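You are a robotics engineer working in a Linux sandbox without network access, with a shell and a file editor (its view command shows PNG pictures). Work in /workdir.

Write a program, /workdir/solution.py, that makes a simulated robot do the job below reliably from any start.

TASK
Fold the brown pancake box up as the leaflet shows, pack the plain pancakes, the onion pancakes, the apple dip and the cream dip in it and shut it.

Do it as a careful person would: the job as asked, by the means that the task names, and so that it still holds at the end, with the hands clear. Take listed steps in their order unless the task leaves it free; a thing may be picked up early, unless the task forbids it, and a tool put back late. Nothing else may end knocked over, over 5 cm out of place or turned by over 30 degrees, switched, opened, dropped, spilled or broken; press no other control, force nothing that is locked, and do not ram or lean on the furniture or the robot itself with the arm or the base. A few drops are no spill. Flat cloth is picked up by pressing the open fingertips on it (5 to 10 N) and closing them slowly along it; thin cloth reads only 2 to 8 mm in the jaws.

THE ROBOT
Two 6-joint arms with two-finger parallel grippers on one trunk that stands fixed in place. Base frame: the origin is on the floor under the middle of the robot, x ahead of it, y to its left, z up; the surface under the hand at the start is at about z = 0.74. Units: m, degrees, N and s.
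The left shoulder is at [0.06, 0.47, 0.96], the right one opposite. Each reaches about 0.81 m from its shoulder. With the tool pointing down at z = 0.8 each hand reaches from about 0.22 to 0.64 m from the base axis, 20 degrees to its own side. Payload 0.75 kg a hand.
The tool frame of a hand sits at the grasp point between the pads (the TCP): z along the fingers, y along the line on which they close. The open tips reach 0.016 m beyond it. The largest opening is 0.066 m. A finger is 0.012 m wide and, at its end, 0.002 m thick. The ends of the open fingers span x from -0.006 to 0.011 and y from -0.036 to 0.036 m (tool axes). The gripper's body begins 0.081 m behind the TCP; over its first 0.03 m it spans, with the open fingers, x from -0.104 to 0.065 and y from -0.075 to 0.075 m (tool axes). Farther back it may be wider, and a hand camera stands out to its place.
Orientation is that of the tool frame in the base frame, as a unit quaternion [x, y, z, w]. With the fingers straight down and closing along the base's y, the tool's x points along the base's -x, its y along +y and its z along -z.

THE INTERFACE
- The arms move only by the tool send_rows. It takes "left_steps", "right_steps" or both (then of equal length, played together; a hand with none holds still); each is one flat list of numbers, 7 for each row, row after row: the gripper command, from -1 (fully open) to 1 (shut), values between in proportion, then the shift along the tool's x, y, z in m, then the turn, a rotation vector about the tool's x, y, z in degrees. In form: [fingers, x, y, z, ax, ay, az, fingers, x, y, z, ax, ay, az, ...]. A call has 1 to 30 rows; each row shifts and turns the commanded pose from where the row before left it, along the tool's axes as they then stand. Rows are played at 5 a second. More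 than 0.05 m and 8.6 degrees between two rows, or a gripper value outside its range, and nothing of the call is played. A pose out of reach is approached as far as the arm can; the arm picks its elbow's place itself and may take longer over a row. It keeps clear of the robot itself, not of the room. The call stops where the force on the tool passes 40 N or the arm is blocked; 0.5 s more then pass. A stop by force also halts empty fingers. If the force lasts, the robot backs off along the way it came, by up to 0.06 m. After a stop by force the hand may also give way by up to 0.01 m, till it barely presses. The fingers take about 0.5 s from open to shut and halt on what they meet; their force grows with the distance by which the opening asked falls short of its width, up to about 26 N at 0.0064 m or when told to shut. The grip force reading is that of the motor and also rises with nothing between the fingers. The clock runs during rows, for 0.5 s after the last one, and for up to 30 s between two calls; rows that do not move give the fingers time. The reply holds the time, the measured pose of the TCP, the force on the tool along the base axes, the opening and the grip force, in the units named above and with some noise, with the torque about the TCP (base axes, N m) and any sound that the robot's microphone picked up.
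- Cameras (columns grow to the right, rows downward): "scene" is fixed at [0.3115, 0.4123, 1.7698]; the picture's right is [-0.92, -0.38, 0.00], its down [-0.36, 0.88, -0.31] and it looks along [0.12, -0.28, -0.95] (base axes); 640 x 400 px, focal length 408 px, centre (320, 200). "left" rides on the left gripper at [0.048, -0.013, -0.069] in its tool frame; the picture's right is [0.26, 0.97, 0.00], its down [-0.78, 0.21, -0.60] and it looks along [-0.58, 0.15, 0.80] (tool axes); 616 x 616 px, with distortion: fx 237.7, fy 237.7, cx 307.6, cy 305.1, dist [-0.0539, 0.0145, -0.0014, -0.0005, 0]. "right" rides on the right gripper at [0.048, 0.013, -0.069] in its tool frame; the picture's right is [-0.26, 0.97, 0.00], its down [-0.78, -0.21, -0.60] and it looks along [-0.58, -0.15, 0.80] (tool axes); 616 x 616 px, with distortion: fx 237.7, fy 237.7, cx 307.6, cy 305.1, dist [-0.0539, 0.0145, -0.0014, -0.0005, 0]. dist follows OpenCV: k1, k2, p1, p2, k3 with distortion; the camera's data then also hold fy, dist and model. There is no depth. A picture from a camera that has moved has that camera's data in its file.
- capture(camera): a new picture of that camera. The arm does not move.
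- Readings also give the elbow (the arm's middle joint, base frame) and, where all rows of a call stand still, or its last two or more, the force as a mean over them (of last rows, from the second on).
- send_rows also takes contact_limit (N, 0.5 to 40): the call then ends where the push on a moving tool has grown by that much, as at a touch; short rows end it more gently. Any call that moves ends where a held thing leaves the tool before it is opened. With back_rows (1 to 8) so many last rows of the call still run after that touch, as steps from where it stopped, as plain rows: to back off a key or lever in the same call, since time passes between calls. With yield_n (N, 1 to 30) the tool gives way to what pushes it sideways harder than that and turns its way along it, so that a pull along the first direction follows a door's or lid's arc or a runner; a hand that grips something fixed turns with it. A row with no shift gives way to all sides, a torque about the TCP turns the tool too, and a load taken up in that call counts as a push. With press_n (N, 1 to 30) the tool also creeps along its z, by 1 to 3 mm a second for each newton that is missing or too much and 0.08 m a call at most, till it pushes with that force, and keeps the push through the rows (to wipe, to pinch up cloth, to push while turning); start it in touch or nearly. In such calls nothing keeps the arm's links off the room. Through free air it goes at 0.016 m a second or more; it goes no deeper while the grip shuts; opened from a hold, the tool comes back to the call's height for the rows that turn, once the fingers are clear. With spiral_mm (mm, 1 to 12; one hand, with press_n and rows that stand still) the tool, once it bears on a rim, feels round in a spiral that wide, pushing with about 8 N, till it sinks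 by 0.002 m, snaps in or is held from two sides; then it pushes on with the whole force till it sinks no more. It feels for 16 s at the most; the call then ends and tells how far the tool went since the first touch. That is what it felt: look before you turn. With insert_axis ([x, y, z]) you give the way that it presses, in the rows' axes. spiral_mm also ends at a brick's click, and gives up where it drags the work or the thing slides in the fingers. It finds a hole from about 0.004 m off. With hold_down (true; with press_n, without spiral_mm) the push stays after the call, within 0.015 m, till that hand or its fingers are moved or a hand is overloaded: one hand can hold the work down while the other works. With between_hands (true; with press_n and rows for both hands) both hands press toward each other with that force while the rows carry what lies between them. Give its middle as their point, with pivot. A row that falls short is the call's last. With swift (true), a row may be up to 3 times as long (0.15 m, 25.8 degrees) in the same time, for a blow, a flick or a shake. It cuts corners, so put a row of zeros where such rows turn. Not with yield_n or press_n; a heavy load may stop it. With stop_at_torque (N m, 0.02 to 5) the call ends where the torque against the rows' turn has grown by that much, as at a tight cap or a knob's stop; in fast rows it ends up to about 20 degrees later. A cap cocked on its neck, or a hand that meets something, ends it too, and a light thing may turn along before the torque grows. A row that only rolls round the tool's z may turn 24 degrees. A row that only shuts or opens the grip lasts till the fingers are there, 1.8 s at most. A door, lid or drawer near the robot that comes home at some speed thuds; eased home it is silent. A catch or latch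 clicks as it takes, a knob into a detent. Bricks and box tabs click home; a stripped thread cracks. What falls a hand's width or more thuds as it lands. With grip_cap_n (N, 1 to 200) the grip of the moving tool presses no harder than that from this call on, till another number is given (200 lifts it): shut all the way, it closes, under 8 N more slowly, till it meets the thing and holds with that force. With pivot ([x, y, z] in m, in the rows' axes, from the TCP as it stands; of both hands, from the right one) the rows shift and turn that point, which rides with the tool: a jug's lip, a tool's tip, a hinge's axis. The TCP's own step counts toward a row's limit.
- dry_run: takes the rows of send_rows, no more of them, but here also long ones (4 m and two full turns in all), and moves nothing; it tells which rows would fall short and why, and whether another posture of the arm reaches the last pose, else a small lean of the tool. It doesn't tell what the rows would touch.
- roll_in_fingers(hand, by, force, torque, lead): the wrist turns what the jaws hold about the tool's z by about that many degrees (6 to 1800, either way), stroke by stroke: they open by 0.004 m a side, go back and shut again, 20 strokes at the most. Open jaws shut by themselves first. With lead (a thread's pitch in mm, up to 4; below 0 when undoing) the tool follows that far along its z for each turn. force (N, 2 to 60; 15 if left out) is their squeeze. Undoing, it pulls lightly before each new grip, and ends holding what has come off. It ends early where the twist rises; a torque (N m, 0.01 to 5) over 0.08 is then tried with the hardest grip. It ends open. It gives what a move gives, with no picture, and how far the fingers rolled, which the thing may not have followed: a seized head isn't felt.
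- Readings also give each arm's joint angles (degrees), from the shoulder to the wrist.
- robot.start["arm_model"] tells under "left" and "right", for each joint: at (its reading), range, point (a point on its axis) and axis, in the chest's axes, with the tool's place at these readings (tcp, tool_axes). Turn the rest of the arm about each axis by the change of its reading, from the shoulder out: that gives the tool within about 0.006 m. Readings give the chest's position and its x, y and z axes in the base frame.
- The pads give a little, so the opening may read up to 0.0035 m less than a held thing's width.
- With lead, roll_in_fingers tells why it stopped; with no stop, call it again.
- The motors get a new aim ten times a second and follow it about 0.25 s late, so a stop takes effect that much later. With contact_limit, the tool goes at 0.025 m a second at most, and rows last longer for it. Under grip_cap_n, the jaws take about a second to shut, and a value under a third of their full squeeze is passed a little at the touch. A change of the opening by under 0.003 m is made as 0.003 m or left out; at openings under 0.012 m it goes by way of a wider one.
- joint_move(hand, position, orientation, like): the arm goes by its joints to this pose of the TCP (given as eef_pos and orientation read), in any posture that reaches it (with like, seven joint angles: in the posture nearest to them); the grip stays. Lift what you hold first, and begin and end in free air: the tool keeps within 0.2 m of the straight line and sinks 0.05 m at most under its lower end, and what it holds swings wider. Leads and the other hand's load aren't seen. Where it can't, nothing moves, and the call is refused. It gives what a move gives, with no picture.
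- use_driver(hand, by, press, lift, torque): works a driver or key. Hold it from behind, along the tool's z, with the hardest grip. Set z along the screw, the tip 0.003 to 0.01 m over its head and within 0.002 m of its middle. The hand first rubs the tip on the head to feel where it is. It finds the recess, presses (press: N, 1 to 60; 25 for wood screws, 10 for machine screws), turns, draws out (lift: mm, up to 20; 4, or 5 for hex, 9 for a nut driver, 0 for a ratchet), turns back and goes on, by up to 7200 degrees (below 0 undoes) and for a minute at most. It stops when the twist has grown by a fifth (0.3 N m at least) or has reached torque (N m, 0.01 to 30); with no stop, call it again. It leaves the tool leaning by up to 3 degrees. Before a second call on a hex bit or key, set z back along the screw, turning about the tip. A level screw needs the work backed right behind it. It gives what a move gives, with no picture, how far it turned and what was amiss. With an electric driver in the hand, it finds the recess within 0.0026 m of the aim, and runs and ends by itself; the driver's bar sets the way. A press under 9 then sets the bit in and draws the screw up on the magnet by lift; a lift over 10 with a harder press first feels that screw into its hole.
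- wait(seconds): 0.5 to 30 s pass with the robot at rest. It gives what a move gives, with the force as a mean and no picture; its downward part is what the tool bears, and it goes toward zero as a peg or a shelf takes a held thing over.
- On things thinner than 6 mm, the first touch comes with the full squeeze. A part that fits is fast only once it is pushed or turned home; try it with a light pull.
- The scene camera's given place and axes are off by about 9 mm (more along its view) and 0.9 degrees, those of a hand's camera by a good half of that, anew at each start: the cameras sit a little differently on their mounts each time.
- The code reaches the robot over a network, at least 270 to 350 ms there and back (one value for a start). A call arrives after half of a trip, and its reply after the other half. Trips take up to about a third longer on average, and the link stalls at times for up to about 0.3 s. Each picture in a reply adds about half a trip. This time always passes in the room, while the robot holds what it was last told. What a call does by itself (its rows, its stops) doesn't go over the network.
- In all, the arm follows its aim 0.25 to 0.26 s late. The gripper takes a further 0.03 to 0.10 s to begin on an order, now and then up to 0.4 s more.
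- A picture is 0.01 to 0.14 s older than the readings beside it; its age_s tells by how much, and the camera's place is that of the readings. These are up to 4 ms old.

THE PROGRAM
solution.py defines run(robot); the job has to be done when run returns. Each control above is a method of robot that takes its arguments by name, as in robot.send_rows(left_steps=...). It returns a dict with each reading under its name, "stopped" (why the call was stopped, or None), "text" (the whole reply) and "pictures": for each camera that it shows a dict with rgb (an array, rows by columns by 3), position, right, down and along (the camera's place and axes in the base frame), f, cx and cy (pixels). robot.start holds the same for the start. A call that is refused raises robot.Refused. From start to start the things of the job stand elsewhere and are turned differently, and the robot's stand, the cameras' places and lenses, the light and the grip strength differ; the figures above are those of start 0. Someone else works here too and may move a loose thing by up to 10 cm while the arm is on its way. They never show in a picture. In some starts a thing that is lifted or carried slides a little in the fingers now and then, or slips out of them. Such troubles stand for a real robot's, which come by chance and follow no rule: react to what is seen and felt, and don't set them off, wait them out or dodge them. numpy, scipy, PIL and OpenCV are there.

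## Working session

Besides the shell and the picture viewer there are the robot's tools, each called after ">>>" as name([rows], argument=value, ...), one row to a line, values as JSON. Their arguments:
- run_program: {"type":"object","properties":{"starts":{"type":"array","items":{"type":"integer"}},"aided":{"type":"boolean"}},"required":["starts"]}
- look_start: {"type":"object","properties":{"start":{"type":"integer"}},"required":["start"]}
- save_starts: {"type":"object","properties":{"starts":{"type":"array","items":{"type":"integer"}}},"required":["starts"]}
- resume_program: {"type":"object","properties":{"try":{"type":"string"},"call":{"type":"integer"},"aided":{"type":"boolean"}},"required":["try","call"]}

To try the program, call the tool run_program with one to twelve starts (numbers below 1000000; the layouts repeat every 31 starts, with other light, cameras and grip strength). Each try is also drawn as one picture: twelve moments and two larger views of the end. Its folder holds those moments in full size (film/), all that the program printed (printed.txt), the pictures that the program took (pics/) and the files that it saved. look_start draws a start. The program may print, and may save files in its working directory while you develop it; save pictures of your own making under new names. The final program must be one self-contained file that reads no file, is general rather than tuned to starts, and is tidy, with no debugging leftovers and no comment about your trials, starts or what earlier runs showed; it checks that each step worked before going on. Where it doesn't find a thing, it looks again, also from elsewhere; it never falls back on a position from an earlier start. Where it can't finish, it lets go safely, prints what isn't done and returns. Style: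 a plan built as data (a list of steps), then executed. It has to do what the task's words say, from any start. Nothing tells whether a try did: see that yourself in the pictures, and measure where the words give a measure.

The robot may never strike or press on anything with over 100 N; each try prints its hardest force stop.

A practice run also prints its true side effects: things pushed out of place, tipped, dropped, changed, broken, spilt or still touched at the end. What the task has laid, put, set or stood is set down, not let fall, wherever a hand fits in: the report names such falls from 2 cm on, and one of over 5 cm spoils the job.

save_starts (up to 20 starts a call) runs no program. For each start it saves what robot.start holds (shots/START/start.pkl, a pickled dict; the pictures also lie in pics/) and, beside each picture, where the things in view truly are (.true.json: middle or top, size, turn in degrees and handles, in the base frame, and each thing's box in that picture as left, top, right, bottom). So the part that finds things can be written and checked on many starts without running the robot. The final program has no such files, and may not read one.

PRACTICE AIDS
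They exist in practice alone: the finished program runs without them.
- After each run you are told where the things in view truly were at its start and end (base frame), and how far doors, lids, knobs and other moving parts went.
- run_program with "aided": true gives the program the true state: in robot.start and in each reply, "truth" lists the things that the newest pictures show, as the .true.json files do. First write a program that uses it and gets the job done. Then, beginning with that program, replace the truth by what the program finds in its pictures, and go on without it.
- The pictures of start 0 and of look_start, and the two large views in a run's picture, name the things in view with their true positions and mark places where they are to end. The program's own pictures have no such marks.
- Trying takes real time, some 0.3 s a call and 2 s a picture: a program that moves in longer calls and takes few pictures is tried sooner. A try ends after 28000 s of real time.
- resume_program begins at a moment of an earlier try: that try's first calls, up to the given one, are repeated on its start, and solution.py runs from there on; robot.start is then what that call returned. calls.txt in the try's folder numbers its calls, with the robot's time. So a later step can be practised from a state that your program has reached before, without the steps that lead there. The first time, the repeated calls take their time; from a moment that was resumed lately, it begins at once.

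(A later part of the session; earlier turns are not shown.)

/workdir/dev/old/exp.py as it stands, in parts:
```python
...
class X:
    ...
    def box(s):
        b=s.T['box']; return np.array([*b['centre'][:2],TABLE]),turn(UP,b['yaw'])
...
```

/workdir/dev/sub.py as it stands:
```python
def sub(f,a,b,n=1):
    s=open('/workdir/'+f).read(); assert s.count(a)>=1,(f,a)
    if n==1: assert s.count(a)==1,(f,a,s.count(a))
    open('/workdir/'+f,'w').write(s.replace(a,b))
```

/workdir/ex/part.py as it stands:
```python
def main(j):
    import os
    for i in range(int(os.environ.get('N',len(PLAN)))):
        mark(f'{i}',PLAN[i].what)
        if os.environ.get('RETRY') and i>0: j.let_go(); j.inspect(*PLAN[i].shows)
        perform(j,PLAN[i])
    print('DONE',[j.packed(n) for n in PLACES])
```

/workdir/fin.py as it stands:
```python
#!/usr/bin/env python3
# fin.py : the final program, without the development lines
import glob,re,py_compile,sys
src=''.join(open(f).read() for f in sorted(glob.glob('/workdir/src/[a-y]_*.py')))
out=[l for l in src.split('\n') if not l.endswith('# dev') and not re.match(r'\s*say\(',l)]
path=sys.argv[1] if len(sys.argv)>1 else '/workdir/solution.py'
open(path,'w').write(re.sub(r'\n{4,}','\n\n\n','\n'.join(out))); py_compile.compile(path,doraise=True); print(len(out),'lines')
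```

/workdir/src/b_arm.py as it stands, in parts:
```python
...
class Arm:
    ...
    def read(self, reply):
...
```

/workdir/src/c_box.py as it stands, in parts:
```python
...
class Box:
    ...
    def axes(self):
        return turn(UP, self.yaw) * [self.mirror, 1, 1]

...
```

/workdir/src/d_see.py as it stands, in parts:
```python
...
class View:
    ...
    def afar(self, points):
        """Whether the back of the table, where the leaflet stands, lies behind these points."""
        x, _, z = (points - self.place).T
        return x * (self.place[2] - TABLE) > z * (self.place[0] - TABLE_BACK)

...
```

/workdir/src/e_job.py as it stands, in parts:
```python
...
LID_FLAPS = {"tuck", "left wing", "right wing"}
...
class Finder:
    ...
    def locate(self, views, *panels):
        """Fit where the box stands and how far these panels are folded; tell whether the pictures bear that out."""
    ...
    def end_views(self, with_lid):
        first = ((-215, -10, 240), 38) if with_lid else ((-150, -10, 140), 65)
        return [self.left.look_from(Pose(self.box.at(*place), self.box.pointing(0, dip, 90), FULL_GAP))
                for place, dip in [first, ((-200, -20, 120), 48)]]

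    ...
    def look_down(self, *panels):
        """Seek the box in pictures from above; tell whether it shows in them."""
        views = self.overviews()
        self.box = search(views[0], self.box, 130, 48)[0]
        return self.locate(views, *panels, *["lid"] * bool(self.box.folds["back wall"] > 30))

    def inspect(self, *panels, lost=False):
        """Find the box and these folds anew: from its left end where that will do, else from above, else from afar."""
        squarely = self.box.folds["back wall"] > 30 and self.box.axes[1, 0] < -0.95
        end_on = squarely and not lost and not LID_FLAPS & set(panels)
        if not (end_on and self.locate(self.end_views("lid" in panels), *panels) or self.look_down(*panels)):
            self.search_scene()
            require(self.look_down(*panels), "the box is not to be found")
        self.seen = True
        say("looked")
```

View /tmp/ov.png

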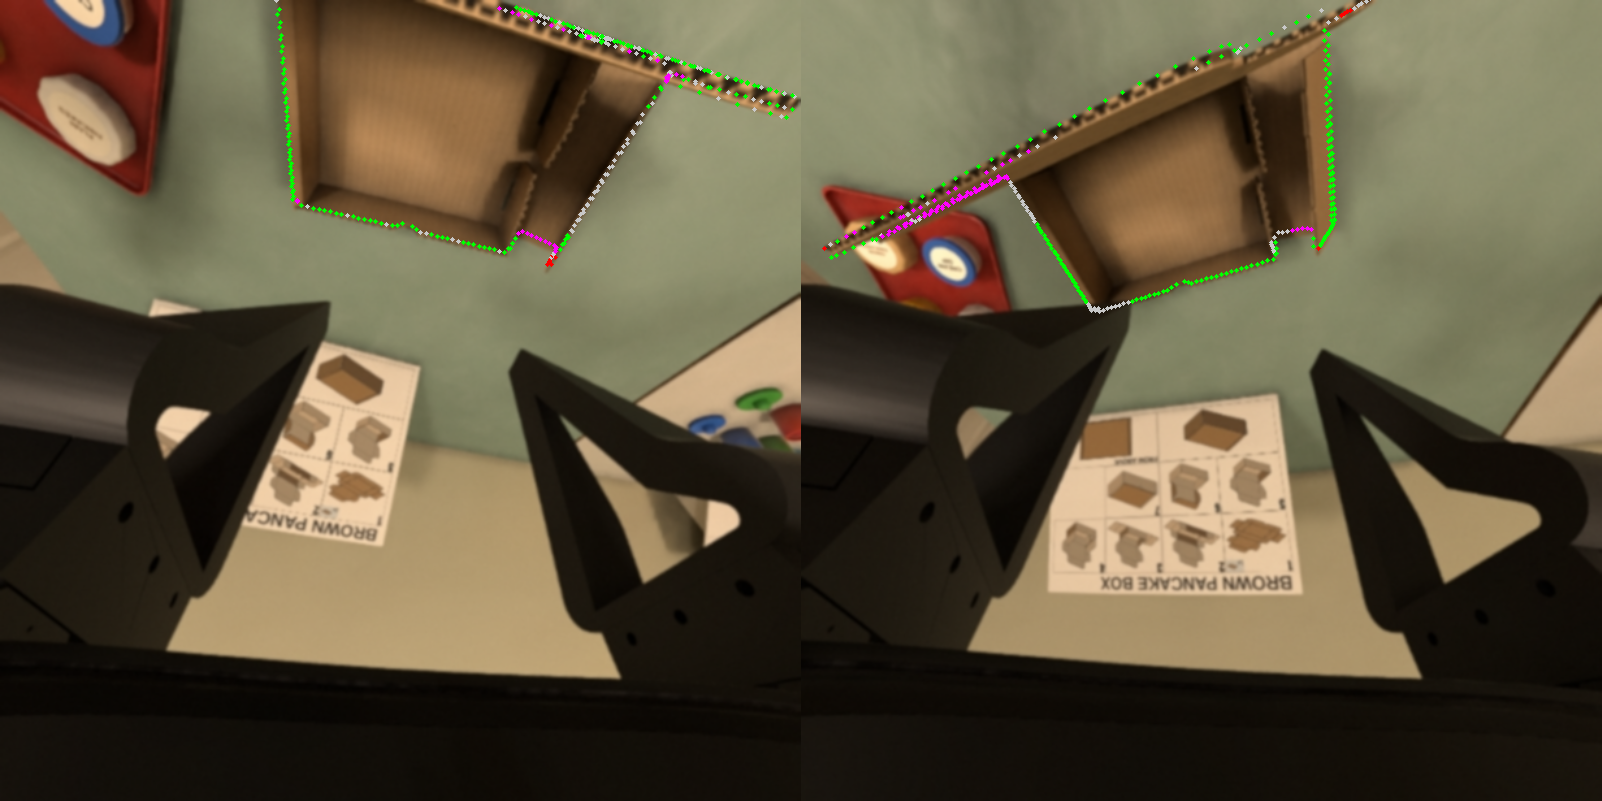

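```bash
cd /workdir; python3 - <<'E'
exec(open('/workdir/dev/sub.py').read())
sub('src/e_job.py','''        """Find the box and these folds anew: from its left end where that will do, else from above, else from afar."""
        squarely = self.box.folds["back wall"] > 30 and self.box.axes[1, 0] < -0.95
        end_on = squarely and not lost and not LID_FLAPS & set(panels)
        if not (end_on and self.locate(self.end_views("lid" in panels), *panels) or self.look_down(*panels)):
''','''        """Find the box and these folds anew: from its left end where that will do, else from above, else from afar.
        A box that may have been lost is sought from above first."""
        found = lost and self.look_down(*panels)
        squarely = self.box.folds["back wall"] > 30 and self.box.axes[1, 0] < -0.95
        end_on = squarely and not LID_FLAPS & set(panels)
        if not (end_on and self.locate(self.end_views("lid" in panels), *panels) or found or self.look_down(*panels)):
''')
E
FAST=1 T=1 timeout 500 python3 dev/mock.py ex/part.py 9 | tail -1; cat src/g_pack.py src/h_lid.py src/d_tubs.py
```

```text
DONE [np.True_, np.True_, np.True_, np.True_]


# ---------------------------------------------------------------- packing

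COUNTER = Box(0.425, 0.205, -86)  # where the box is filled and shut
HANDOVER = np.array([0.287, 0.12, TABLE])  # where a tub is left for the hand that stows it
PLACES = {"plain pancakes": (-35, 35), "onion pancakes": (35, 35), "apple dip": (-35, -29), "cream dip": (35, -29)}
TRAY_LOOKS = [(0.42, -0.14), (0.31, -0.14), (0.52, -0.17), (0.40, -0.28), (0.36, -0.02)]
TRAY_FLOOR, TRAY_RIM, CARRY_HEIGHT = 4, 13, 78  # mm
SOFT_GRIP = 4  # N
STAND_FRONT, STAND_TOP = 0.178, 0.85  # the space that the robot keeps clear round its stand
SWINGS = sorted(range(-180, 180, 20), key=abs)
# Points on an open hand, in tool axes: the fingers, their rail and the two cameras.
HAND = MM * np.array(
    [(2.5 + x * (5 + 25 * k), side * y, 16 - 66 * k)
     for k in np.linspace(0, 1, 12) for x in (-1, 0, 1) for y in (33, 34.5 + 25.5 * k) for side in (-1, 1)]
    + [(x, y, -81) for x in (-25, 25) for y in range(-75, 76, 25)]
    + [(x, y, -68) for x in (40, 65) for y in (-28, 0, 28)]
    + [(x, y, z) for x in (-104, -82, -60) for y in (-25, 0, 25) for z in (-150, -125, -100)])


def tub_grasp(foot, axes, gap=FULL_GAP):
    return Pose(foot + UP * 0.018, axes, gap, PAD)


class Packer(Folder):
    def tub_views(self):
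        """Pictures, taken as they are needed, of the tray and round it, the table before the box, and its inside."""
        for x, y in TRAY_LOOKS:
            view = self.right.look_from(Pose([x, y, 0.96], pointing(10, 85, -90), FULL_GAP))
            yield view, np.array([x, y, TABLE + TRAY_FLOOR * MM])
        self.right.travel(REST["right"])
        self.left.travel(self.left.goal.aloft(220))
        views = [self.left.look_from(Pose([0.29, y, 0.96], pointing(-80, 85, -90), FULL_GAP)) for y in (0.30, 0.20)]
        for view in views + self.overviews():
            yield view, self.box.at(20, -100, 2)

    def look_for(self, name):
        if name not in self.tubs:
            for view, middle in self.tub_views():
                self.tubs.update(find_tubs(view, middle, 200))
                print("tubs", self.tubs)  # dev
                if name in self.tubs:
                    break
        require(name in self.tubs, f"the {name} is not to be found")
        return self.tubs[name]

    def spot(self, view, name):
        """The foot of a tub that still stands about where it was last seen."""
        near = self.tubs.pop(name)
        found = find_tubs(view, near, 120)
        require(name in found, f"the {name} is no longer there")
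        self.tubs[name] = found[name]
        print("spot", name, found[name], round(np.linalg.norm(found[name] - near) / MM))  # dev
        require(np.linalg.norm(found[name] - near) < 15 * MM, f"the {name} has been moved")
        return found[name]

    def place_of(self, name):
        return self.box.at(*PLACES[name], CARD)

    def packed(self, name):
        return np.linalg.norm(self.look_for(name) - self.place_of(name)) < 15 * MM

    def room(self, pose, name):
        """By how many mm an open hand stays clear of the stand, the tray, the box and all tubs but one."""
        points = HAND @ pose.axes.T + pose.tcp
        gaps = [np.maximum(points[:, 0] - STAND_FRONT, points[:, 2] - STAND_TOP) / MM,
                (points[:, 2] - TABLE) / MM - TRAY_RIM * (HAND[:, 2] < -0.03)]
        for foot in (foot for other, foot in self.tubs.items() if other != name):
            x, y, z = (points - foot).T / MM
            gaps.append(np.maximum(np.hypot(x, y) - TUB_RADIUS, z - TUB_HEIGHT))
        for panel, (*_, outline) in PANELS.items():
            R, t = self.box.placing(panel)
            local = (points - t) @ R / MM
            gaps.append(np.maximum([*np.min(outline, 0), 0] - local, local - [*np.max(outline, 0), CARD]).max(1))
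        return np.min(gaps)

    def free_grasp(self, arm, name, foot, choices):
        """The first of these hand axes that lets an arm get at a tub with ease, else the best that will just do."""
        best, least = None, 0
        for axes in choices:
            poses = [tub_grasp(foot, axes).backed(mm) for mm in (0, 40, 90)]
            ease = min(self.room(pose, name) for pose in poses)
            ease = ease if ease < least else min(ease, arm.slack(*poses) + 2)
            if ease > 3.5:
                return axes
            if ease > least:
                best, least = axes, ease
        return best

    def pick(self, arm, name, axes):
        """Come down on a tub, looking twice on the way, and take it softly by its sides."""
        grasp = tub_grasp(self.spot(arm.look_from(tub_grasp(self.tubs[name], axes).backed(90)), name), axes)
        arm.move(grasp.backed(90), grasp.backed(40), step=14, rest=2)
        self.spot(arm.look(), name)
        foot = self.tubs.pop(name)
        arm.move(tub_grasp(foot, axes), step=6, rest=1)
        say("around", arm)
        require(arm.miss[2] < 6 * MM, f"a finger has come down on something beside the {name}")
        arm.grip(0, rows=5, cap=SOFT_GRIP)
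        say("gripped", arm)
        require(arm.opening > 40, f"the {name} was missed")
        self.carried = (arm, name, foot, axes)

    def put(self, arm, name, foot, axes, height=CARRY_HEIGHT, *via):
        """Carry a tub at this height and set it down."""
        grasp = tub_grasp(foot, axes, 0)
        up, above = arm.goal.aloft(height + 18), grasp.aloft(height + 18)
        for poses, step in [([up], 10), ([above.but(shift=shift) for shift in via] + [above], 18),
                            ([grasp.but(shift=UP * 0.014)], 9)]:
            arm.move(*poses, step=step, rest=1, laden=True)
            say("carry", arm)
            require(arm.opening > 40, f"the {name} slipped from the fingers")
        arm.move(grasp.but(shift=-UP * 0.001), step=3, rest=1)
        say("down", arm)
        arm.grip(61.5)
        self.carried, self.tubs[name] = None, foot
        arm.move(arm.goal.backed(90), step=12, rest=1)
        say("off", arm)

    def fetch(self, name):
        """The right hand takes a tub from wherever it stands and leaves it before the box."""
        def bearing(foot):
            x, y = foot[:2] - arm.chain.points[0, :2]
            return np.degrees(np.arctan2(y, x))

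        arm, foot = self.right, self.tubs[name]
        along, across, _ = self.box.local(foot)
        require(along > SIDE_CREASE or across < -WALL_CREASE, f"the {name} is out of reach")
        dip = ramp(np.linalg.norm(foot[:2] - arm.chain.points[0, :2]), [0.50, 0.62, 0.70], [76, 70, 55])
        aside = ramp(foot[0], [0.36, 0.44], [0, 1]) * ramp(foot[1], [-0.08, 0], [0, 25])
        axes = self.free_grasp(arm, name, foot, (pointing(bearing(foot) - aside + swing, dip, -90)
                                                 for dip in (dip, dip - 7, dip - 14, 90, 105, 120) for swing in SWINGS))
        require(axes is not None, f"there is no getting at the {name}")
        onto = self.free_grasp(arm, name, HANDOVER, (turn(UP, bearing(HANDOVER) - bearing(foot) + aside + swing) @ axes
                                                     for swing in SWINGS))
        require(onto is not None, f"there is no setting the {name} down before the box")
        self.pick(arm, name, axes)
        self.put(arm, name, HANDOVER, onto, 42, flat(20, -85))

    @property
    def beside_box(self):
        return Pose(self.box.at(-120, -70, 150), self.box.pointing(0, 90, 0), FULL_GAP)

    def stowing_axes(self, name):
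        """The left hand's axes for taking a tub as it has to be held in the box (or None), and for setting it down."""
        foot, onto = self.tubs[name], self.box.pointing(0, 90, 0, 25 * (PLACES[name][1] > 0))
        angle = 80 * (self.box.local(foot)[1] < -WALL_CREASE)
        return self.free_grasp(self.left, name, foot, (turn(UP, angle + swing) @ onto for swing in SWINGS[:9])), onto

    def stow(self, name):
        """The left hand sets a tub into its place in the box."""
        self.inspect()
        arm, (axes, onto) = self.left, self.stowing_axes(name)
        require(axes is not None, f"there is no getting at the {name}")
        arm.travel(self.beside_box)
        self.pick(arm, name, axes)
        self.put(arm, name, self.place_of(name), onto)
        self.tubs = {other: foot for other, foot in self.tubs.items() if not self.packed(other)}
        self.tubs.update(find_tubs(arm.look(), self.box.at(0, 0, CARD), 100))
        print("in box", {n: self.box.local(p)[:2] for n, p in self.tubs.items()})  # dev
        arm.travel(self.beside_box)

    def pack(self, name):
        self.move_box(COUNTER)
        if self.packed(name):
            return
        if self.tubs[name][1] < HANDOVER[1] - 40 * MM or self.stowing_axes(name)[0] is None:
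            self.fetch(name)
        self.right.travel(REST["right"])
        self.stow(name)
        require(self.packed(name), f"the {name} is not in its place in the box")

    def count_tubs(self):
        for name in PLACES:
            require(self.packed(name), f"the {name} is not in its place in the box")


# ---------------------------------------------------------------- the lid

class Closer(Packer):
    def bend_tuck(self, most=125):
        """Take the lid's end flap by its faces and bend it over."""
        arm = self.left
        grasp = Pose(flat(-62, 297, CARD / 2), pointing(-40, 0), 0, PAD)
        around = self.box.carry("tuck", grasp.but(gap=36))
        arm.travel(around.backed(60).but(shift=self.box.axes @ flat(0, -20)))
        arm.move(around.backed(60), around, step=12)
        arm.grip(0)
        say("gripped")
        require(arm.opening > 0.8, "the tuck was missed")
        self.lead("tuck", grasp, self.box.but({"tuck": most}))
        say("bent")
        self.lead("tuck", grasp, self.box.but({"tuck": 75}))
        say("eased")
        self.box = self.box.but({"tuck": sprung(most)})
        arm.grip(24)
        arm.move(arm.goal.backed(60), step=12)
        say("off")

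    def swing_wing(self, most=166):
        """Bend the wing at the worker's end of the lid over, so far that it springs back to a right angle."""
        wing, arm = "left wing", self.worker

        def pushing(folds, forces):
            def pose_at(box):
                fold = box.folds[wing]
                force = ramp(fold, folds, forces)
                box = box.but({"lid": box.folds["lid"] + 1.2 * force * cos(fold)})
                return Pose(box.on(wing, -135, 184, 0), box.pointing(ramp(fold, [100, 160], [16, 23]), 18, 90), 50,
                            fingertip(-1, 50), box.placing(wing)[0][:, 2] * force)
            return pose_at

        over, back = pushing([0, 12, 40], [0, 7, 6]), pushing([92, most], [0, 6])
        behind = over(self.box.but({wing: -25}))
        arm.travel(behind.backed(70).but(shift=self.box.axes @ flat(-20, -50)))
        arm.move(behind.backed(70).but(shift=self.box.axes @ flat(0, 20)), behind, step=14)
        say("behind", arm)
        for a, b in zip([-25, 15, 30, 50, 90, 130], [15, 30, 50, 90, 130, most]):
            self.stroke(wing, over, a, b, step=4)
            say(f"swung {b}", arm)
        self.stroke(wing, back, most, 78, step=4)
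        say("eased", arm)
        self.box = self.box.but({wing: 92})
        self.retreat(70)

    def swing_far_wing(self):
        """Bend the right wing with the right hand, while the left one holds the box."""
        self.worker, self.box = self.right, self.box.mirrored()
        try:
            self.hold("wall")
            self.swing_wing()
            self.right.travel(REST["right"])
            self.unhold()
        finally:
            self.worker, self.box = self.left, self.box.mirrored()

    def on_lid(self, box, dip, gap, force):
        """The far finger's tip on the lid, with the near one over the end flap."""
        return Pose(box.on("lid", -20, TUCK_CREASE - 35, 0), box.pointing(90, dip), gap, fingertip(1, gap), -UP * force)

    def astride(self, box):
        """One fingertip on the lid and the other on its end flap."""
        fold = box.folds["lid"]
        inset = ramp(fold, [66, 76], [35, 24])
        far, near = box.on("lid", -20, TUCK_CREASE - 35, 0), box.on("tuck", -20, TUCK_CREASE + inset, 0)
        _, y, z = box.local(far) - box.local(near)
        return self.on_lid(box, np.degrees(np.arctan2(y, z)), np.hypot(y, z), ramp(fold, [40, 50], [0, 3]))

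    def lower_lid(self):
        """Push the lid half shut, so that its wings enter the box."""
        def pushing(folds, forces):
            def pose_at(box):
                push = box.placing("lid")[0][:, 2] * ramp(box.folds["lid"], folds, forces)
                return Pose(box.on("lid", -20, TUCK_CREASE - 24, -2), box.pointing(90, 90), 0, push=push)
            return pose_at

        over, back = pushing([-3, 10, 30], [0, 4, 3]), pushing([38, 68], [0, 3])
        start = over(self.box.but({"lid": -10}))
        self.left.travel(Pose(self.box.at(-170, 0, 240), start.axes, 0))
        self.left.move(Pose(self.box.at(-80, 50, 245), start.axes, 0), start.but(shift=UP * 0.05), start, step=16)
        say("behind")
        self.stroke("lid", over, -10, 22, step=2)
        say("broken")
        self.stroke("lid", over, 22, 50, step=2)
        say("lowered")
        self.stroke("lid", over, 50, 68, step=2)
        say("far")
        self.stroke("lid", back, 68, 32, step=2)
        say("eased")
        self.box = self.box.but({"lid": 40, "tuck": 68})
        self.left.move(self.left.goal.backed(60), step=12)
        self.left.move(self.left.goal.but(shift=self.box.axes @ flat(-150, -20)), step=30)

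    def tuck_in(self):
        """Shut the lid with one fingertip while the other steers its end flap in behind the front wall."""
        start = self.astride(self.box)
        around = Pose(start.tcp, start.axes, FULL_GAP, np.zeros(3))
        self.left.travel(around.backed(60).but(shift=self.box.axes @ flat(-150, 0)))
        self.left.move(around.backed(60), step=30)
        self.left.move(around, step=10)
        for lid, tuck in [(48, 80), (52, 98), (55, 117), (63, 121), (70, 116), (76, 103)]:
            box = self.box.but({"lid": max(lid, self.box.folds["lid"]), "tuck": tuck})
            self.steer([(b, self.astride(b)) for b in self.box.toward(box, degrees=3)])
            say("astride")
            require(self.left.miss[2] < 9 * MM, "the end flap has come down on the front wall")
        self.box = self.box.but({"lid": 80, "tuck": 95})
        self.left.move(self.on_lid(self.box, 80, FULL_GAP, 6), step=4)
        say("freed")
        shut = self.box.but({"lid": 89, "tuck": 90})
        self.steer([(b, self.on_lid(b, 85, FULL_GAP, 6)) for b in self.box.toward(shut, degrees=2)])
        say("down")
        self.left.move(self.left.goal.but(push=-UP * 12), rest=2)
        say("pushed")
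        self.left.move(self.left.goal.backed(50), step=8)
        say("off")
        self.left.move(self.left.goal.but(shift=self.box.axes @ flat(-130, 0, 30)), step=30)
        self.unhold()

    def rest(self):
        for arm in (self.left, self.right):
            arm.travel(REST[arm.name])

    def let_go(self):
        """Put back a tub that is held, ease off, open the fingers and take both hands away."""
        carried, self.carried, self.seen = self.carried, None, False
        with suppress(Trouble):
            if carried and carried[0].opening > 40:
                self.put(*carried)
        for arm in sorted((self.left, self.right), key=lambda arm: arm is self.holder):
            if np.linalg.norm(arm.point() - REST[arm.name].place) < 20 * MM:
                continue
            with suppress(Trouble):
                if arm is self.holder:
                    self.unhold()
                else:
                    arm.move(arm.goal.but(push=(0, 0, 0)))
                    arm.grip(min(arm.opening + 24, FULL_GAP))
                    arm.move(arm.goal.backed(80), step=10)
            over_the_lid = [arm.goal.aloft(OVERHEAD), REST["left"].aloft(OVERHEAD)] if arm is self.left else []
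            for pose in [*over_the_lid, REST[arm.name]]:
                with suppress(Trouble):
                    arm.travel(pose)


TUB_RADIUS, LABEL_RADIUS, TUB_HEIGHT = 27.8, 20.3, 26.5
RAYS = np.array([heading(azimuth)[:2] for azimuth in range(0, 360, 10)])
# Blue over green at each thing's edge, compared with its white label, as a logarithm.
TINTS = {"plain pancakes": 0.04, "onion pancakes": -0.24, "apple dip": -0.5, "cream dip": 0.55}


def level_picture(view, middle, half):
    """The logarithm of the colours on a level square round a point, a cell for each mm."""
    offsets = np.arange(-half, half + 1) * MM
    grid = middle + np.dstack([*np.meshgrid(offsets, offsets, indexing="ij"), np.zeros((len(offsets),) * 2)])
    pixels = view.project(grid).astype(np.float32)
    return np.log(cv2.remap(view.rgb, pixels[..., 0], pixels[..., 1], cv2.INTER_LINEAR) + 8)


def on_rings(picture, cell, radii):
    """A picture's colours on circles round a cell."""
    cells = (cell + RAYS[:, None] * np.asarray(radii)[:, None]).astype(np.float32)
    return cv2.remap(picture, cells[..., 1], cells[..., 0], cv2.INTER_LINEAR).reshape(-1, 3)


def roundness(picture, radius):
    """For each cell, how plainly an edge runs round it at this distance, from 0 to 1."""
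    rows, columns = np.gradient(cv2.GaussianBlur(picture, (0, 0), 1.0), axis=(0, 1))
    score = 0
    for ray in RAYS:
        across = np.linalg.norm(rows * ray[0] + columns * ray[1], axis=2)
        along = np.linalg.norm(rows * ray[1] - columns * ray[0], axis=2)
        edge = np.maximum(across - along, 0) / (across + 0.05)
        score += cv2.warpAffine(edge, np.c_[np.eye(2), -radius * ray[::-1]], edge.shape)
    return score / len(RAYS)


def find_tubs(view, near, half):
    """The foot of each tub that stands within half mm of a point and as high as it, by name."""
    picture = level_picture(view, near + UP * TUB_HEIGHT * MM, half + 32)
    rim = roundness(picture, TUB_RADIUS)
    score = rim + 0.5 * roundness(picture, LABEL_RADIUS)
    peaks = np.argwhere((score == cv2.dilate(score, np.ones((41, 41), np.uint8))) & (score > 0.6) & (rim > 0.42))
    found = {}
    for cell in sorted(peaks, key=lambda cell: score[tuple(cell)]):
        label = np.percentile(on_rings(picture, cell, [9, 12, 15]), 70, axis=0)
        _, green, blue = np.median(on_rings(picture, cell, [24]), 0) - label
        if label.mean() > 4.5 and abs(label[0] - label[1]) < 0.35:
            name = min(TINTS, key=lambda name: abs(TINTS[name] - blue + green))
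            found[name] = near + np.r_[cell - half - 32, 0] * MM
    return found
```

```bash
cd /workdir; python3 - <<'E'
exec(open('/workdir/dev/sub.py').read())
sub('src/e_job.py','''        end_on = squarely and not LID_FLAPS & set(panels)
        if not (end_on and self.locate(self.end_views("lid" in panels), *panels) or found or self.look_down(*panels)):
''','''        if squarely and not LID_FLAPS & set(panels):
            with suppress(Trouble):
                found = self.locate(self.end_views("lid" in panels), *panels) or found
        if not (found or self.look_down(*panels)):
''')
E
FAST=1 T=1 timeout 500 python3 dev/mock.py ex/part.py 9 | tail -1; cp -r src dev/src_ctx14; ./fin.py; grep -n "say(\|# dev\|truth\|open(" solution.py; awk 'length>120' solution.py | wc -l; python3 -m pyflakes solution.py 2>&1 | head
```

```text
DONE [np.True_, np.True_, np.True_, np.True_]
1638 lines
0
python3.13: No module named pyflakes
```

>>> run_program(starts=[29,30])

```text
start 29: the program ran to its end; ended at 1542 s after 610 calls; force stops 0; side effects: none; picture: runs/082_start29/film.png
truly, at the start (base frame, m): brown pancake box middle [0.305, 0.151, 0.741], turned -72.0 degrees; plain pancakes middle [0.381, -0.143, 0.757], turned -83.0 degrees; brown pancake box inside top [0.309, 0.152, 0.743], turned -72.0 degrees; onion pancakes middle [0.295, -0.235, 0.757], turned -83.0 degrees; apple dip middle [0.391, -0.224, 0.757], turned -83.0 degrees; cream dip middle [0.285, -0.154, 0.757], turned -83.0 degrees; small red tray middle [0.338, -0.189, 0.746], turned -83.0 degrees; brown pancake box back wall middle [0.4, 0.183, 0.741], turned to -0.0 degrees (shut 90.0, open 0.0); brown pancake box right outer wall middle [0.348, 0.023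, 0.741], turned to 0.0 degrees (shut 90.0, open 0.0); brown pancake box front wall middle [0.21, 0.119, 0.741], turned to 0.0 degrees (shut 90.0, open 0.0); brown pancake box right inner wall middle [0.37, -0.043, 0.741], turned to 0.0 degrees (shut 90.0, open 0.0); brown pancake box right back ear middle [0.441, 0.058, 0.741], turned to 0.0 degrees (shut 90.0, open 0.0); brown pancake box right wall top middle [0.359, -0.01, 0.741], turned to 0.0 degrees (shut 90.0, open 0.0); brown pancake box right front ear middle [0.252, -0.005, 0.741], turned to -0.0 degrees (shut 90.0, open 0.0); brown pancake box left outer wall middle [0.262, 0.279, 0.741], turned to 0.0 degrees (shut 90.0, open 0.0); brown pancake box left back ear middle [0.358, 0.307, 0.741], turned to 0.0 degrees (shut 90.0, open 0.0)
truly, at the end (base frame, m): brown pancake box middle [0.417, 0.211, 0.741], turned -86.0 degrees; small red tray middle [0.338, -0.189, 0.746], turned -83.0 degrees; brown pancake box left wall top middle [0.41, 0.311, 0.804], turned to 94.4 degrees (shut 90.0, open 0.0); brown pancake box left lid wing middle [0.407, 0.303, 0.788], turned to 88.8 degrees (shut 90.0, open 0.0); brown pancake box left outer wall middle [0.409, 0.314, 0.773], turned to 89.6 degrees (shut 90.0, open 0.0); brown pancake box left inner wall middle [0.41, 0.307, 0.773], turned to 84.9 degrees (shut 90.0, open 0.0); brown pancake box tuck flap middle [0.351, 0.206, 0.791], turned to 95.8 degrees (shut 90.0, open 0.0); brown pancake box lid middle [0.418, 0.211, 0.812], turned to 83.0 degrees (shut 90.0, open 0.0); brown pancake box front wall middle [0.348, 0.206, 0.773], turned to 89.5 degrees (shut 90.0, open 0.0); brown pancake box right wall top middle [0.424, 0.111, 0.804], turned to 93.6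 degrees (shut 90.0, open 0.0); brown pancake box right outer wall middle [0.424, 0.108, 0.773], turned to 89.6 degrees (shut 90.0, open 0.0); brown pancake box right inner wall middle [0.423, 0.115, 0.773], turned to 85.8 degrees (shut 90.0, open 0.0); brown pancake box back wall middle [0.485, 0.216, 0.773], turned to 90.9 degrees (shut 90.0, open 0.0)
truly, parts that move: brown pancake box back wall turns from 90 (shut) to 0 (open) degrees: -0 at the start, -0 to 155.1 on the way, 90.9 at the end; brown pancake box right outer wall turns from 90 (shut) to 0 (open) degrees: 0 at the start, -5.6 to 90.5 on the way, 89.6 at the end; brown pancake box front wall turns from 90 (shut) to 0 (open) degrees: 0 at the start, 0 to 151 on the way, 89.5 at the end; brown pancake box right inner wall turns from 90 (shut) to 0 (open) degrees: 0 at the start, 0 to 111.9 on the way, 85.8 at the end; brown pancake box right back ear turns from 90 (shut) to 0 (open) degrees: 0 at the start, -28.7 to 157.8 on the way, 89.6 at the end; brown pancake box right wall top turns from 90 (shut) to 0 (open) degrees: 0 at the start, -0.4 to 98.2 on the way, 93.6 at the end; brown pancake box right front ear turns from 90 (shut) to 0 (open) degrees: -0 at the start, -35.7 to 169.3 on the way, 89.6 at the end; brown pancake box left outer wall turns from 90 (shut) to 0 (open) degrees: 0 at the start, -0.5 to 90.5 on the way, 89.6 at the end
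The box is folded, packed and shut.

start 30: the program ran to its end; ended at 1563 s after 604 calls; force stops 0; side effects: none; picture: runs/082_start30/film.png
truly, at the start (base frame, m): brown pancake box middle [0.308, 0.282, 0.741], turned -68.0 degrees; plain pancakes middle [0.461, -0.154, 0.757], turned 169.0 degrees; brown pancake box inside top [0.312, 0.284, 0.743], turned -68.0 degrees; onion pancakes middle [0.398, -0.044, 0.757], turned 169.0 degrees; apple dip middle [0.38, -0.139, 0.757], turned 169.0 degrees; cream dip middle [0.478, -0.06, 0.757], turned 169.0 degrees; brown pancake box right back ear middle [0.449, 0.197, 0.741], turned to 0.0 degrees (shut 90.0, open 0.0); brown pancake box back wall middle [0.402, 0.319, 0.741], turned to -0.0 degrees (shut 90.0, open 0.0); brown pancake box right outer wall middle [0.358, 0.157, 0.741], turned to 0.0 degrees (shut 90.0, open 0.0); brown pancake box right wall top middle [0.371, 0.124, 0.741], turned to 0.0 degrees (shut 90.0, open 0.0); brown pancake box right lid wing middle [0.538, 0.249, 0.741], turned to 0.0 degrees (shut 90.0, open 0.0); brown pancake box lid middle [0.494, 0.356, 0.741], turned to 0.0 degrees (shut 90.0, open 0.0); brown pancake box right inner wall middle [0.384, 0.092, 0.741], turned to 0.0 degrees (shut 90.0, open 0.0); brown pancake box right front ear middle [0.265, 0.124, 0.741], turned to -0.0 degrees (shut 90.0, open 0.0); brown pancake box front wall middle [0.215, 0.245, 0.741], turned to 0.0 degrees (shut 90.0, open 0.0); brown pancake box left back ear middle [0.352, 0.441, 0.741], turned to 0.0 degrees (shut 90.0, open 0.0)
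truly, at the end (base frame, m): small red tray middle [0.429, -0.099, 0.746], turned 169.0 degrees; brown pancake box left wall top middle [0.42, 0.296, 0.804], turned to 93.9 degrees (shut 90.0, open 0.0); brown pancake box left outer wall middle [0.42, 0.299, 0.773], turned to 89.6 degrees (shut 90.0, open 0.0); brown pancake box left lid wing middle [0.42, 0.288, 0.779], turned to 89.0 degrees (shut 90.0, open 0.0); brown pancake box left inner wall middle [0.42, 0.292, 0.773], turned to 85.4 degrees (shut 90.0, open 0.0); brown pancake box lid middle [0.425, 0.196, 0.802], turned to 90.8 degrees (shut 90.0, open 0.0); brown pancake box front wall middle [0.355, 0.192, 0.773], turned to 89.2 degrees (shut 90.0, open 0.0); brown pancake box right wall top middle [0.429, 0.095, 0.804], turned to 94.0 degrees (shut 90.0, open 0.0); brown pancake box tuck flap middle [0.358, 0.192, 0.772], turned to 88.8 degrees (shut 90.0, open 0.0); brown pancake box right outer wall middle [0.429, 0.092, 0.773], turned to 89.6 degrees (shut 90.0, open 0.0); brown pancake box right inner wall middle [0.429, 0.099, 0.773], turned to 85.3 degrees (shut 90.0, open 0.0); brown pancake box right lid wing middle [0.428, 0.105, 0.779], turned to 92.9 degrees (shut 90.0, open 0.0); brown pancake box back wall middle [0.493, 0.199, 0.773], turned to 91.2 degrees (shut 90.0, open 0.0)
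truly, parts that move: brown pancake box right back ear turns from 90 (shut) to 0 (open) degrees: 0 at the start, -34.5 to 157.2 on the way, 89.6 at the end; brown pancake box back wall turns from 90 (shut) to 0 (open) degrees: -0 at the start, -0 to 154.3 on the way, 91.2 at the end; brown pancake box right outer wall turns from 90 (shut) to 0 (open) degrees: 0 at the start, -3.6 to 90.4 on the way, 89.6 at the end; brown pancake box right wall top turns from 90 (shut) to 0 (open) degrees: 0 at the start, -0.2 to 97.4 on the way, 94 at the end; brown pancake box right lid wing turns from 90 (shut) to 0 (open) degrees: 0 at the start, 0 to 172 on the way, 92.9 at the end; brown pancake box lid turns from 90 (shut) to 0 (open) degrees: 0 at the start, -7.9 to 90.8 on the way, 90.8 at the end; brown pancake box right inner wall turns from 90 (shut) to 0 (open) degrees: 0 at the start, 0 to 112.1 on the way, 85.3 at the end; brown pancake box right front ear turns from 90 (shut) to 0 (open) degrees: -0 at the start, -33.3 to 166.4 on the way, 89.6 at the end
The box is folded, packed and shut.
```

```bash
cd /workdir; ls runs/082_start29 runs/082_start29/film; ls runs/082_start29/pics | tail -12; cat runs/082_start29/printed.txt; tail -45 runs/082_start29/calls.txt | tr '\n' ';'
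```

```text
runs/082_start29:
calls.txt
film
film.png
pics
printed.txt
solution.py

runs/082_start29/film:
00_0s.png
01_56s.png
02_102s.png
03_169s.png
04_238s.png
05_380s.png
06_531s.png
07_772s.png
08_905s.png
09_1121s.png
10_1312s.png
11_1542s.png
624_left.json
624_left.png
626_left.json
626_left.png
641_left.json
641_left.png
643_left.json
643_left.png
667_left.json
667_left.png
669_left.json
669_left.png
The box is folded, packed and shut.
566 1430.0 s send_rows;567 1430.2 s capture;568 1433.2 s send_rows;569 1440.1 s send_rows;570 1441.7 s send_rows;571 1444.5 s send_rows;572 1447.9 s send_rows;573 1451.9 s send_rows;574 1456.1 s send_rows;575 1460.0 s send_rows;576 1462.8 s send_rows;577 1467.4 s send_rows;578 1469.2 s send_rows;579 1471.2 s send_rows;580 1477.8 s send_rows;581 1478.1 s capture;582 1480.1 s send_rows;583 1480.4 s capture;584 1487.5 s send_rows;585 1489.2 s send_rows;586 1491.2 s send_rows;587 1493.4 s send_rows;588 1495.4 s send_rows;589 1498.1 s send_rows;590 1499.5 s send_rows;591 1501.7 s send_rows;592 1503.5 s send_rows;593 1504.5 s send_rows;594 1506.8 s send_rows;595 1508.6 s send_rows;596 1510.5 s send_rows;597 1512.0 s send_rows;598 1514.3 s send_rows;599 1516.2 s send_rows;600 1518.5 s send_rows;601 1520.2 s send_rows;602 1521.2 s joint_move;603 1526.2 s send_rows;604 1527.2 s joint_move;605 1533.8 s send_rows;606 1534.1 s capture;607 1536.1 s send_rows;608 1536.4 s capture;609 1541.3 s send_rows;610 1542.3 s send_rows;
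```

View /workdir/runs/082_start29/film.png

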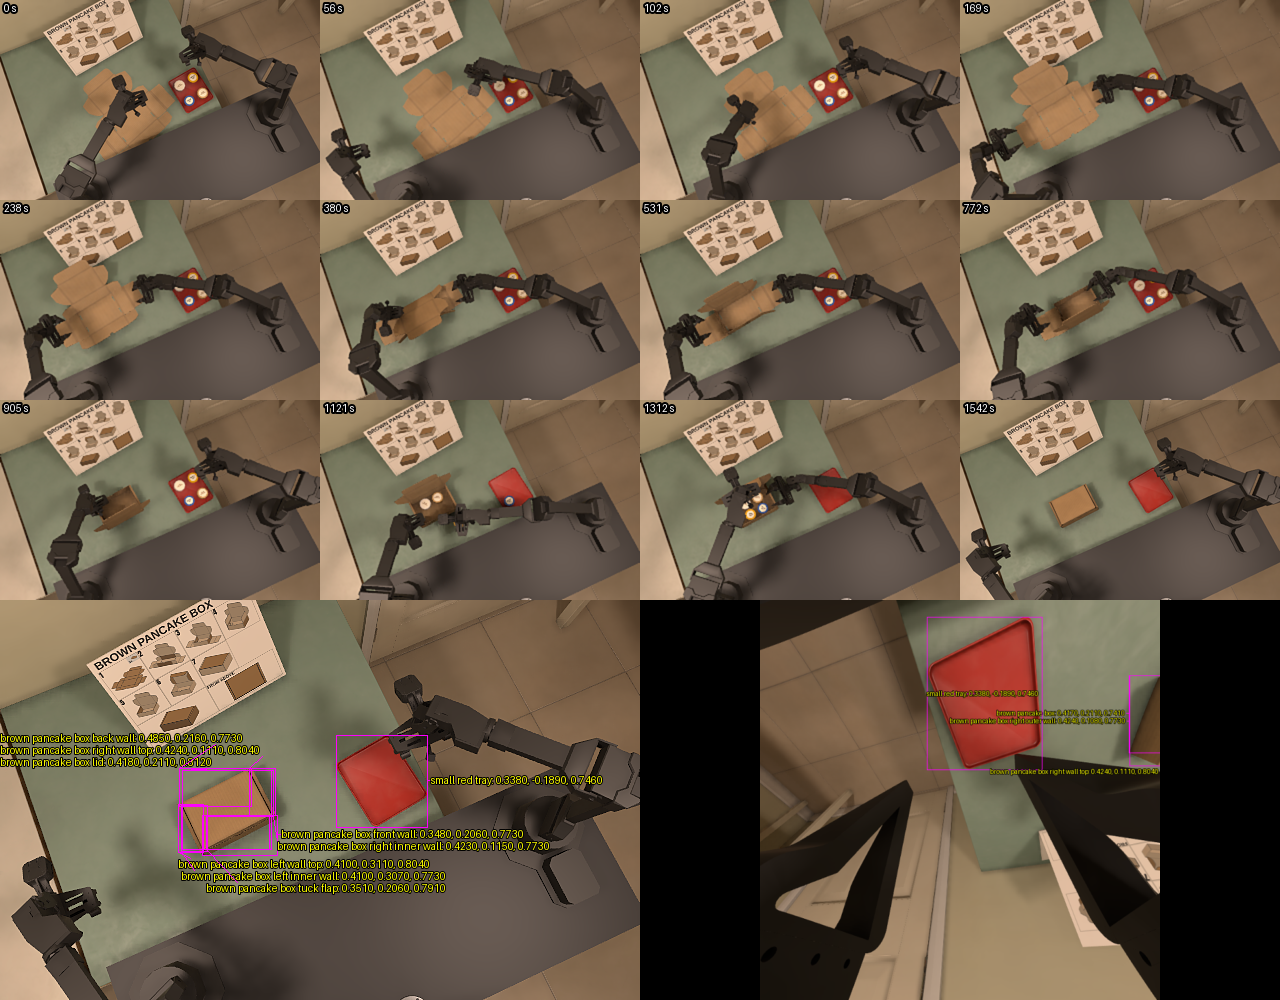

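```bash
cd /workdir; ls runs/082_start30/pics | tail -4; python3 -c "
import cv2,numpy as np,glob
a=[cv2.imread(f) for f in sorted(glob.glob('runs/082_start29/pics/*_left.png'))[-2:]]
b=[cv2.imread(f) for f in sorted(glob.glob('runs/082_start30/pics/*_left.png'))[-2:]]
cv2.imwrite('/tmp/a.png',np.vstack([np.hstack(a),np.hstack(b)]))"
for r in 071_start52 072_start22 073_start25 074_start26 074_start27; do echo $r; grep -A22 "shut the lid" runs/$r/printed.txt | cut -c1-170; done
```

```text
662_left.json
662_left.png
664_left.json
664_left.png
071_start52
== 36 shut the lid #581 t=1566 
#585 astride l(-19,-4,127) e(1.4,-0.6,-5.5) F(8,9,-2) op56.0 | 
#586 astride l(-18,-10,122) e(1.7,-2.5,-5.2) F(8,5,-1) op49.8 | 
#587 astride l(-18,-14,117) e(1.5,-3.0,-5.8) F(8,3,-2) op38.2 | 
#588 astride l(-18,-23,106) e(1.8,-4.6,-5.8) F(0,-3,7) op38.0 | 
#589 STOP stopped in row 3 (left hand): the held thing left the tool; the commanded pose is now the measured one
#591 astride l(-18,-27,98) e(1.9,-3.8,-2.6) F(9,3,-5) op37.4 | 
#592 astride l(-20,-28,88) e(0.4,-1.7,-2.2) F(-6,-6,5) op40.9 | 
#593 freed l(-23,-27,81) e(-3.0,1.3,-3.1) F(-7,-4,2) op65.9 | 
#594 down l(-23,-30,64) e(-3.0,0.3,-4.5) F(-0,2,6) op65.9 | 
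#595 pushed l(-23,-30,62) e(-3.3,0.4,-5.8) F(-2,0,10) op65.9 | 
#596 off l(-21,-35,114) e(-0.9,-0.5,-3.8) F(2,2,-8) op65.9 | 
  fit [ 0.9 -0.4 -0. ] 499 agree 0.98 lid 86
#606 looked l(-200,-21,119) e(0.1,0.3,-0.6) F(-0,1,4) op65.9 | 
== 37 take the hands away #606 t=1624 
The box is folded, packed and shut.
== end  #608 t=1631 
072_start22
== 36 shut the lid #593 t=1509 
#597 astride l(-20,-8,133) e(0.0,-4.8,0.5) F(7,10,-0) op56.1 | 
#598 astride l(-20,-14,128) e(0.3,-6.4,0.7) F(8,8,0) op46.2 | 
#599 astride l(-19,-19,123) e(1.1,-7.8,0.2) F(8,5,-1) op39.8 | 
#600 astride l(-19,-26,112) e(1.5,-8.2,0.4) F(1,-3,7) op37.4 | 
#601 astride l(-19,-30,101) e(1.3,-6.9,0.6) F(-7,-9,5) op38.1 | 
#602 astride l(-19,-30,93) e(1.0,-3.8,2.3) F(-6,-5,3) op40.9 | 
#603 freed l(-23,-31,84) e(-2.7,-2.3,0.4) F(-5,-4,2) op66.0 | 
#604 down l(-23,-34,67) e(-3.0,-4.0,-0.7) F(-1,1,7) op66.0 | 
#605 pushed l(-24,-35,63) e(-3.6,-5.2,-5.1) F(-1,0,4) op66.0 | 
#606 off l(-20,-38,120) e(-0.3,-3.9,1.6) F(0,2,-8) op65.8 | 
  fit [ 0.2 -0.3 -0.1] 441 agree 0.88 lid 86
#614 looked l(-202,-24,123) e(-2.2,-3.6,2.7) F(-2,2,4) op65.8 | 
== 37 take the hands away #614 t=1559 
The box is folded, packed and shut.
== end  #616 t=1565 
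073_start25
== 36' shut the lid #637 t=1609 
#641 astride l(-18,-4,133) e(2.5,-0.6,0.7) F(9,9,0) op55.2 | 
#642 astride l(-17,-10,127) e(2.9,-2.1,0.2) F(8,7,-1) op49.9 | 
#643 astride l(-17,-14,123) e(3.2,-3.6,-0.0) F(8,5,-1) op38.7 | 
#644 astride l(-16,-22,112) e(3.6,-4.1,0.3) F(1,-2,6) op38.7 | 
#645 astride l(-17,-27,100) e(3.5,-3.7,0.1) F(-7,-8,4) op36.9 | 
#646 astride l(-19,-28,90) e(0.9,-1.2,-0.5) F(-5,-4,2) op41.2 | 
#647 freed l(-22,-28,82) e(-2.0,0.5,-1.8) F(-7,-5,2) op66.0 | 
#648 down l(-21,-30,68) e(-0.9,0.0,-0.6) F(0,1,6) op65.7 | 
#649 pushed l(-21,-31,64) e(-1.4,-0.8,-4.1) F(1,3,6) op66.0 | 
#650 off l(-20,-37,117) e(-0.1,-2.4,-1.3) F(-0,0,-7) op65.7 | 
  fit [ 0.4  0.1 -0.1] 507 agree 0.97 lid 85
#658 looked l(-198,-20,123) e(1.8,0.6,2.5) F(-1,2,5) op65.7 | 
== 37' take the hands away #658 t=1660 
The box is folded, packed and shut.
== end  #660 t=1667 
074_start26
== 36 shut the lid #573 t=1489 
#577 astride l(-19,-5,131) e(1.1,-1.7,-1.2) F(8,8,-1) op56.2 | 
#578 astride l(-19,-10,126) e(1.4,-2.6,-1.2) F(8,7,0) op47.9 | 
#579 astride l(-18,-14,121) e(1.7,-3.6,-1.9) F(7,3,-0) op40.0 | 
#580 astride l(-18,-23,109) e(2.4,-4.3,-2.1) F(1,-3,6) op37.4 | 
#581 astride l(-18,-27,100) e(2.1,-3.2,-0.4) F(-5,-6,5) op38.2 | 
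#582 astride l(-20,-27,90) e(0.1,-0.3,-0.1) F(-6,-3,3) op41.0 | 
#583 freed l(-23,-27,82) e(-3.3,1.4,-2.1) F(-5,-4,2) op65.9 | 
#584 down l(-24,-30,66) e(-3.6,0.4,-2.5) F(1,1,7) op65.9 | 
#585 pushed l(-23,-30,64) e(-3.5,0.6,-4.2) F(3,2,12) op65.9 | 
#586 off l(-22,-34,117) e(-1.9,0.2,-0.7) F(1,1,-8) op65.9 | 
  fit [ 0.8 -0.1 -0.1] 529 agree 0.98 lid 86
#594 looked l(-201,-21,120) e(-0.8,0.2,0.1) F(-1,1,4) op65.9 | 
== 37 take the hands away #594 t=1540 
The box is folded, packed and shut.
== end  #596 t=1546 
074_start27
== 36 shut the lid #606 t=1549 
#610 astride l(-19,-4,132) e(1.0,-0.5,-0.1) F(8,8,-0) op55.3 | 
#611 astride l(-19,-10,126) e(1.3,-2.7,-1.3) F(7,6,-1) op47.7 | 
#612 astride l(-19,-14,120) e(1.4,-3.4,-2.7) F(7,4,-2) op39.5 | 
#613 astride l(-18,-23,109) e(2.0,-4.3,-2.5) F(1,-3,7) op36.7 | 
#614 astride l(-18,-27,99) e(1.7,-3.1,-1.4) F(-6,-8,6) op37.5 | 
#615 astride l(-18,-28,91) e(1.8,-1.0,0.9) F(-6,-4,3) op40.6 | 
#616 freed l(-21,-27,82) e(-1.3,1.2,-1.7) F(-6,-4,3) op65.9 | 
#617 down l(-21,-30,66) e(-1.1,-0.2,-1.7) F(2,2,7) op65.9 | 
#618 pushed l(-22,-33,62) e(-2.1,-2.5,-6.6) F(0,1,4) op65.9 | 
#619 off l(-20,-35,118) e(0.1,-0.3,0.3) F(1,1,-7) op65.9 | 
  fit [ 0.4 -0.2  0. ] 522 agree 0.97 lid 86
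#627 looked l(-201,-21,121) e(-0.7,-0.3,0.7) F(-0,1,4) op65.9 | 
== 37 take the hands away #627 t=1601 
The box is folded, packed and shut.
== end  #629 t=1607 
```

View /tmp/a.png

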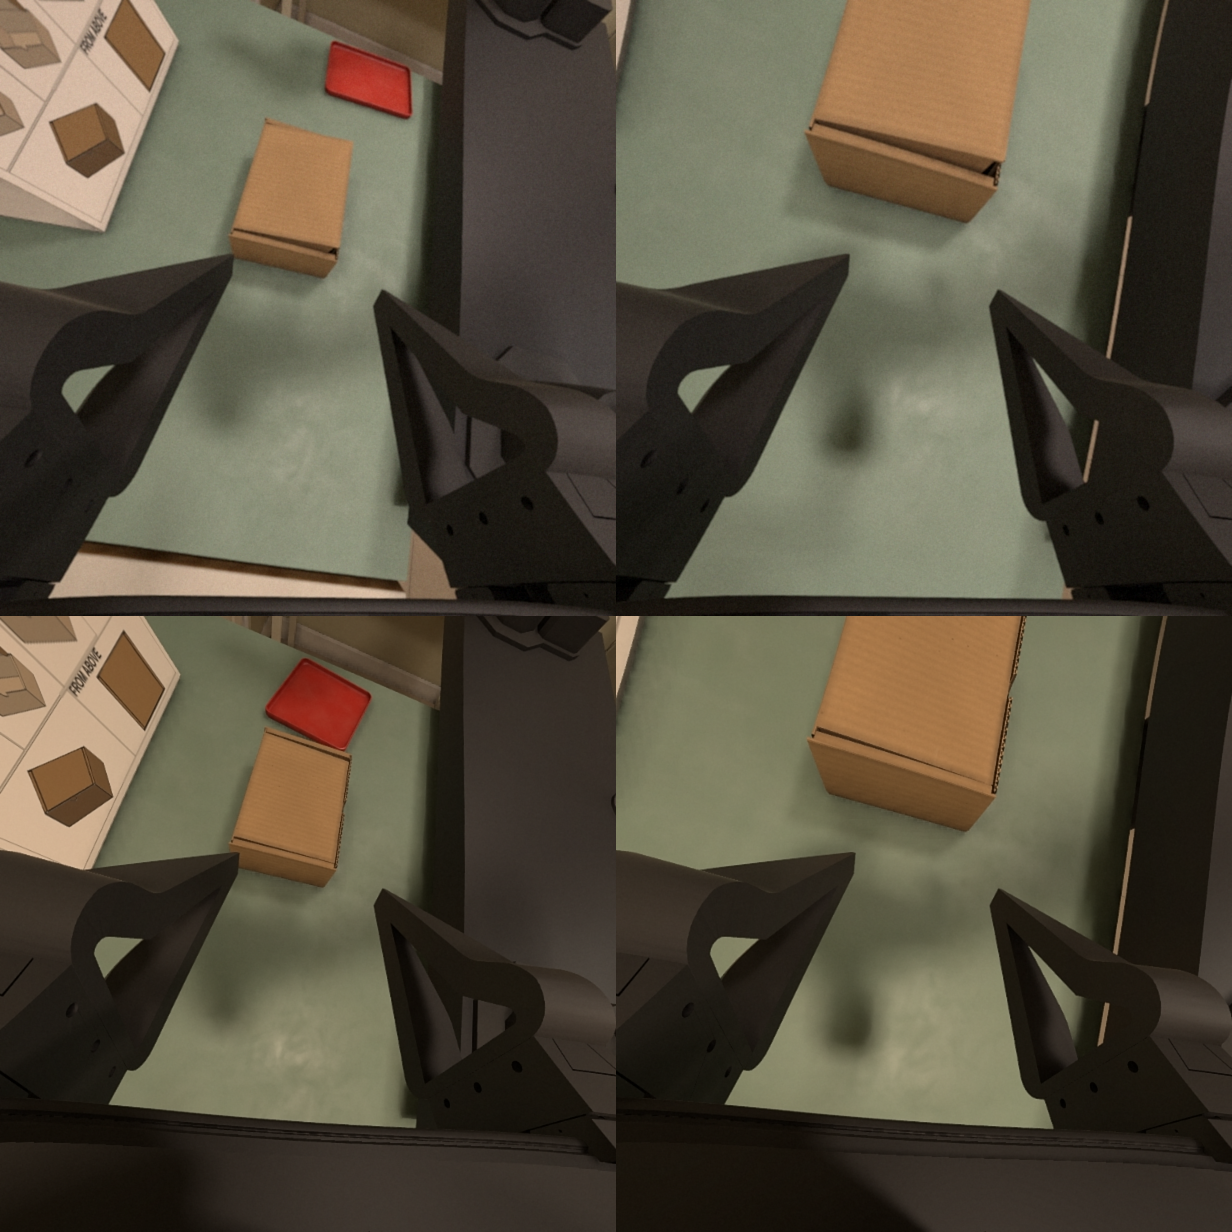

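>>> save_starts(starts=[29,30])

```text
shots/29: start.pkl, pics/000_scene.true.json, pics/000_right.true.json, pics/000_left.true.json
shots/30: start.pkl, pics/000_scene.true.json, pics/000_right.true.json, pics/000_left.true.json
```

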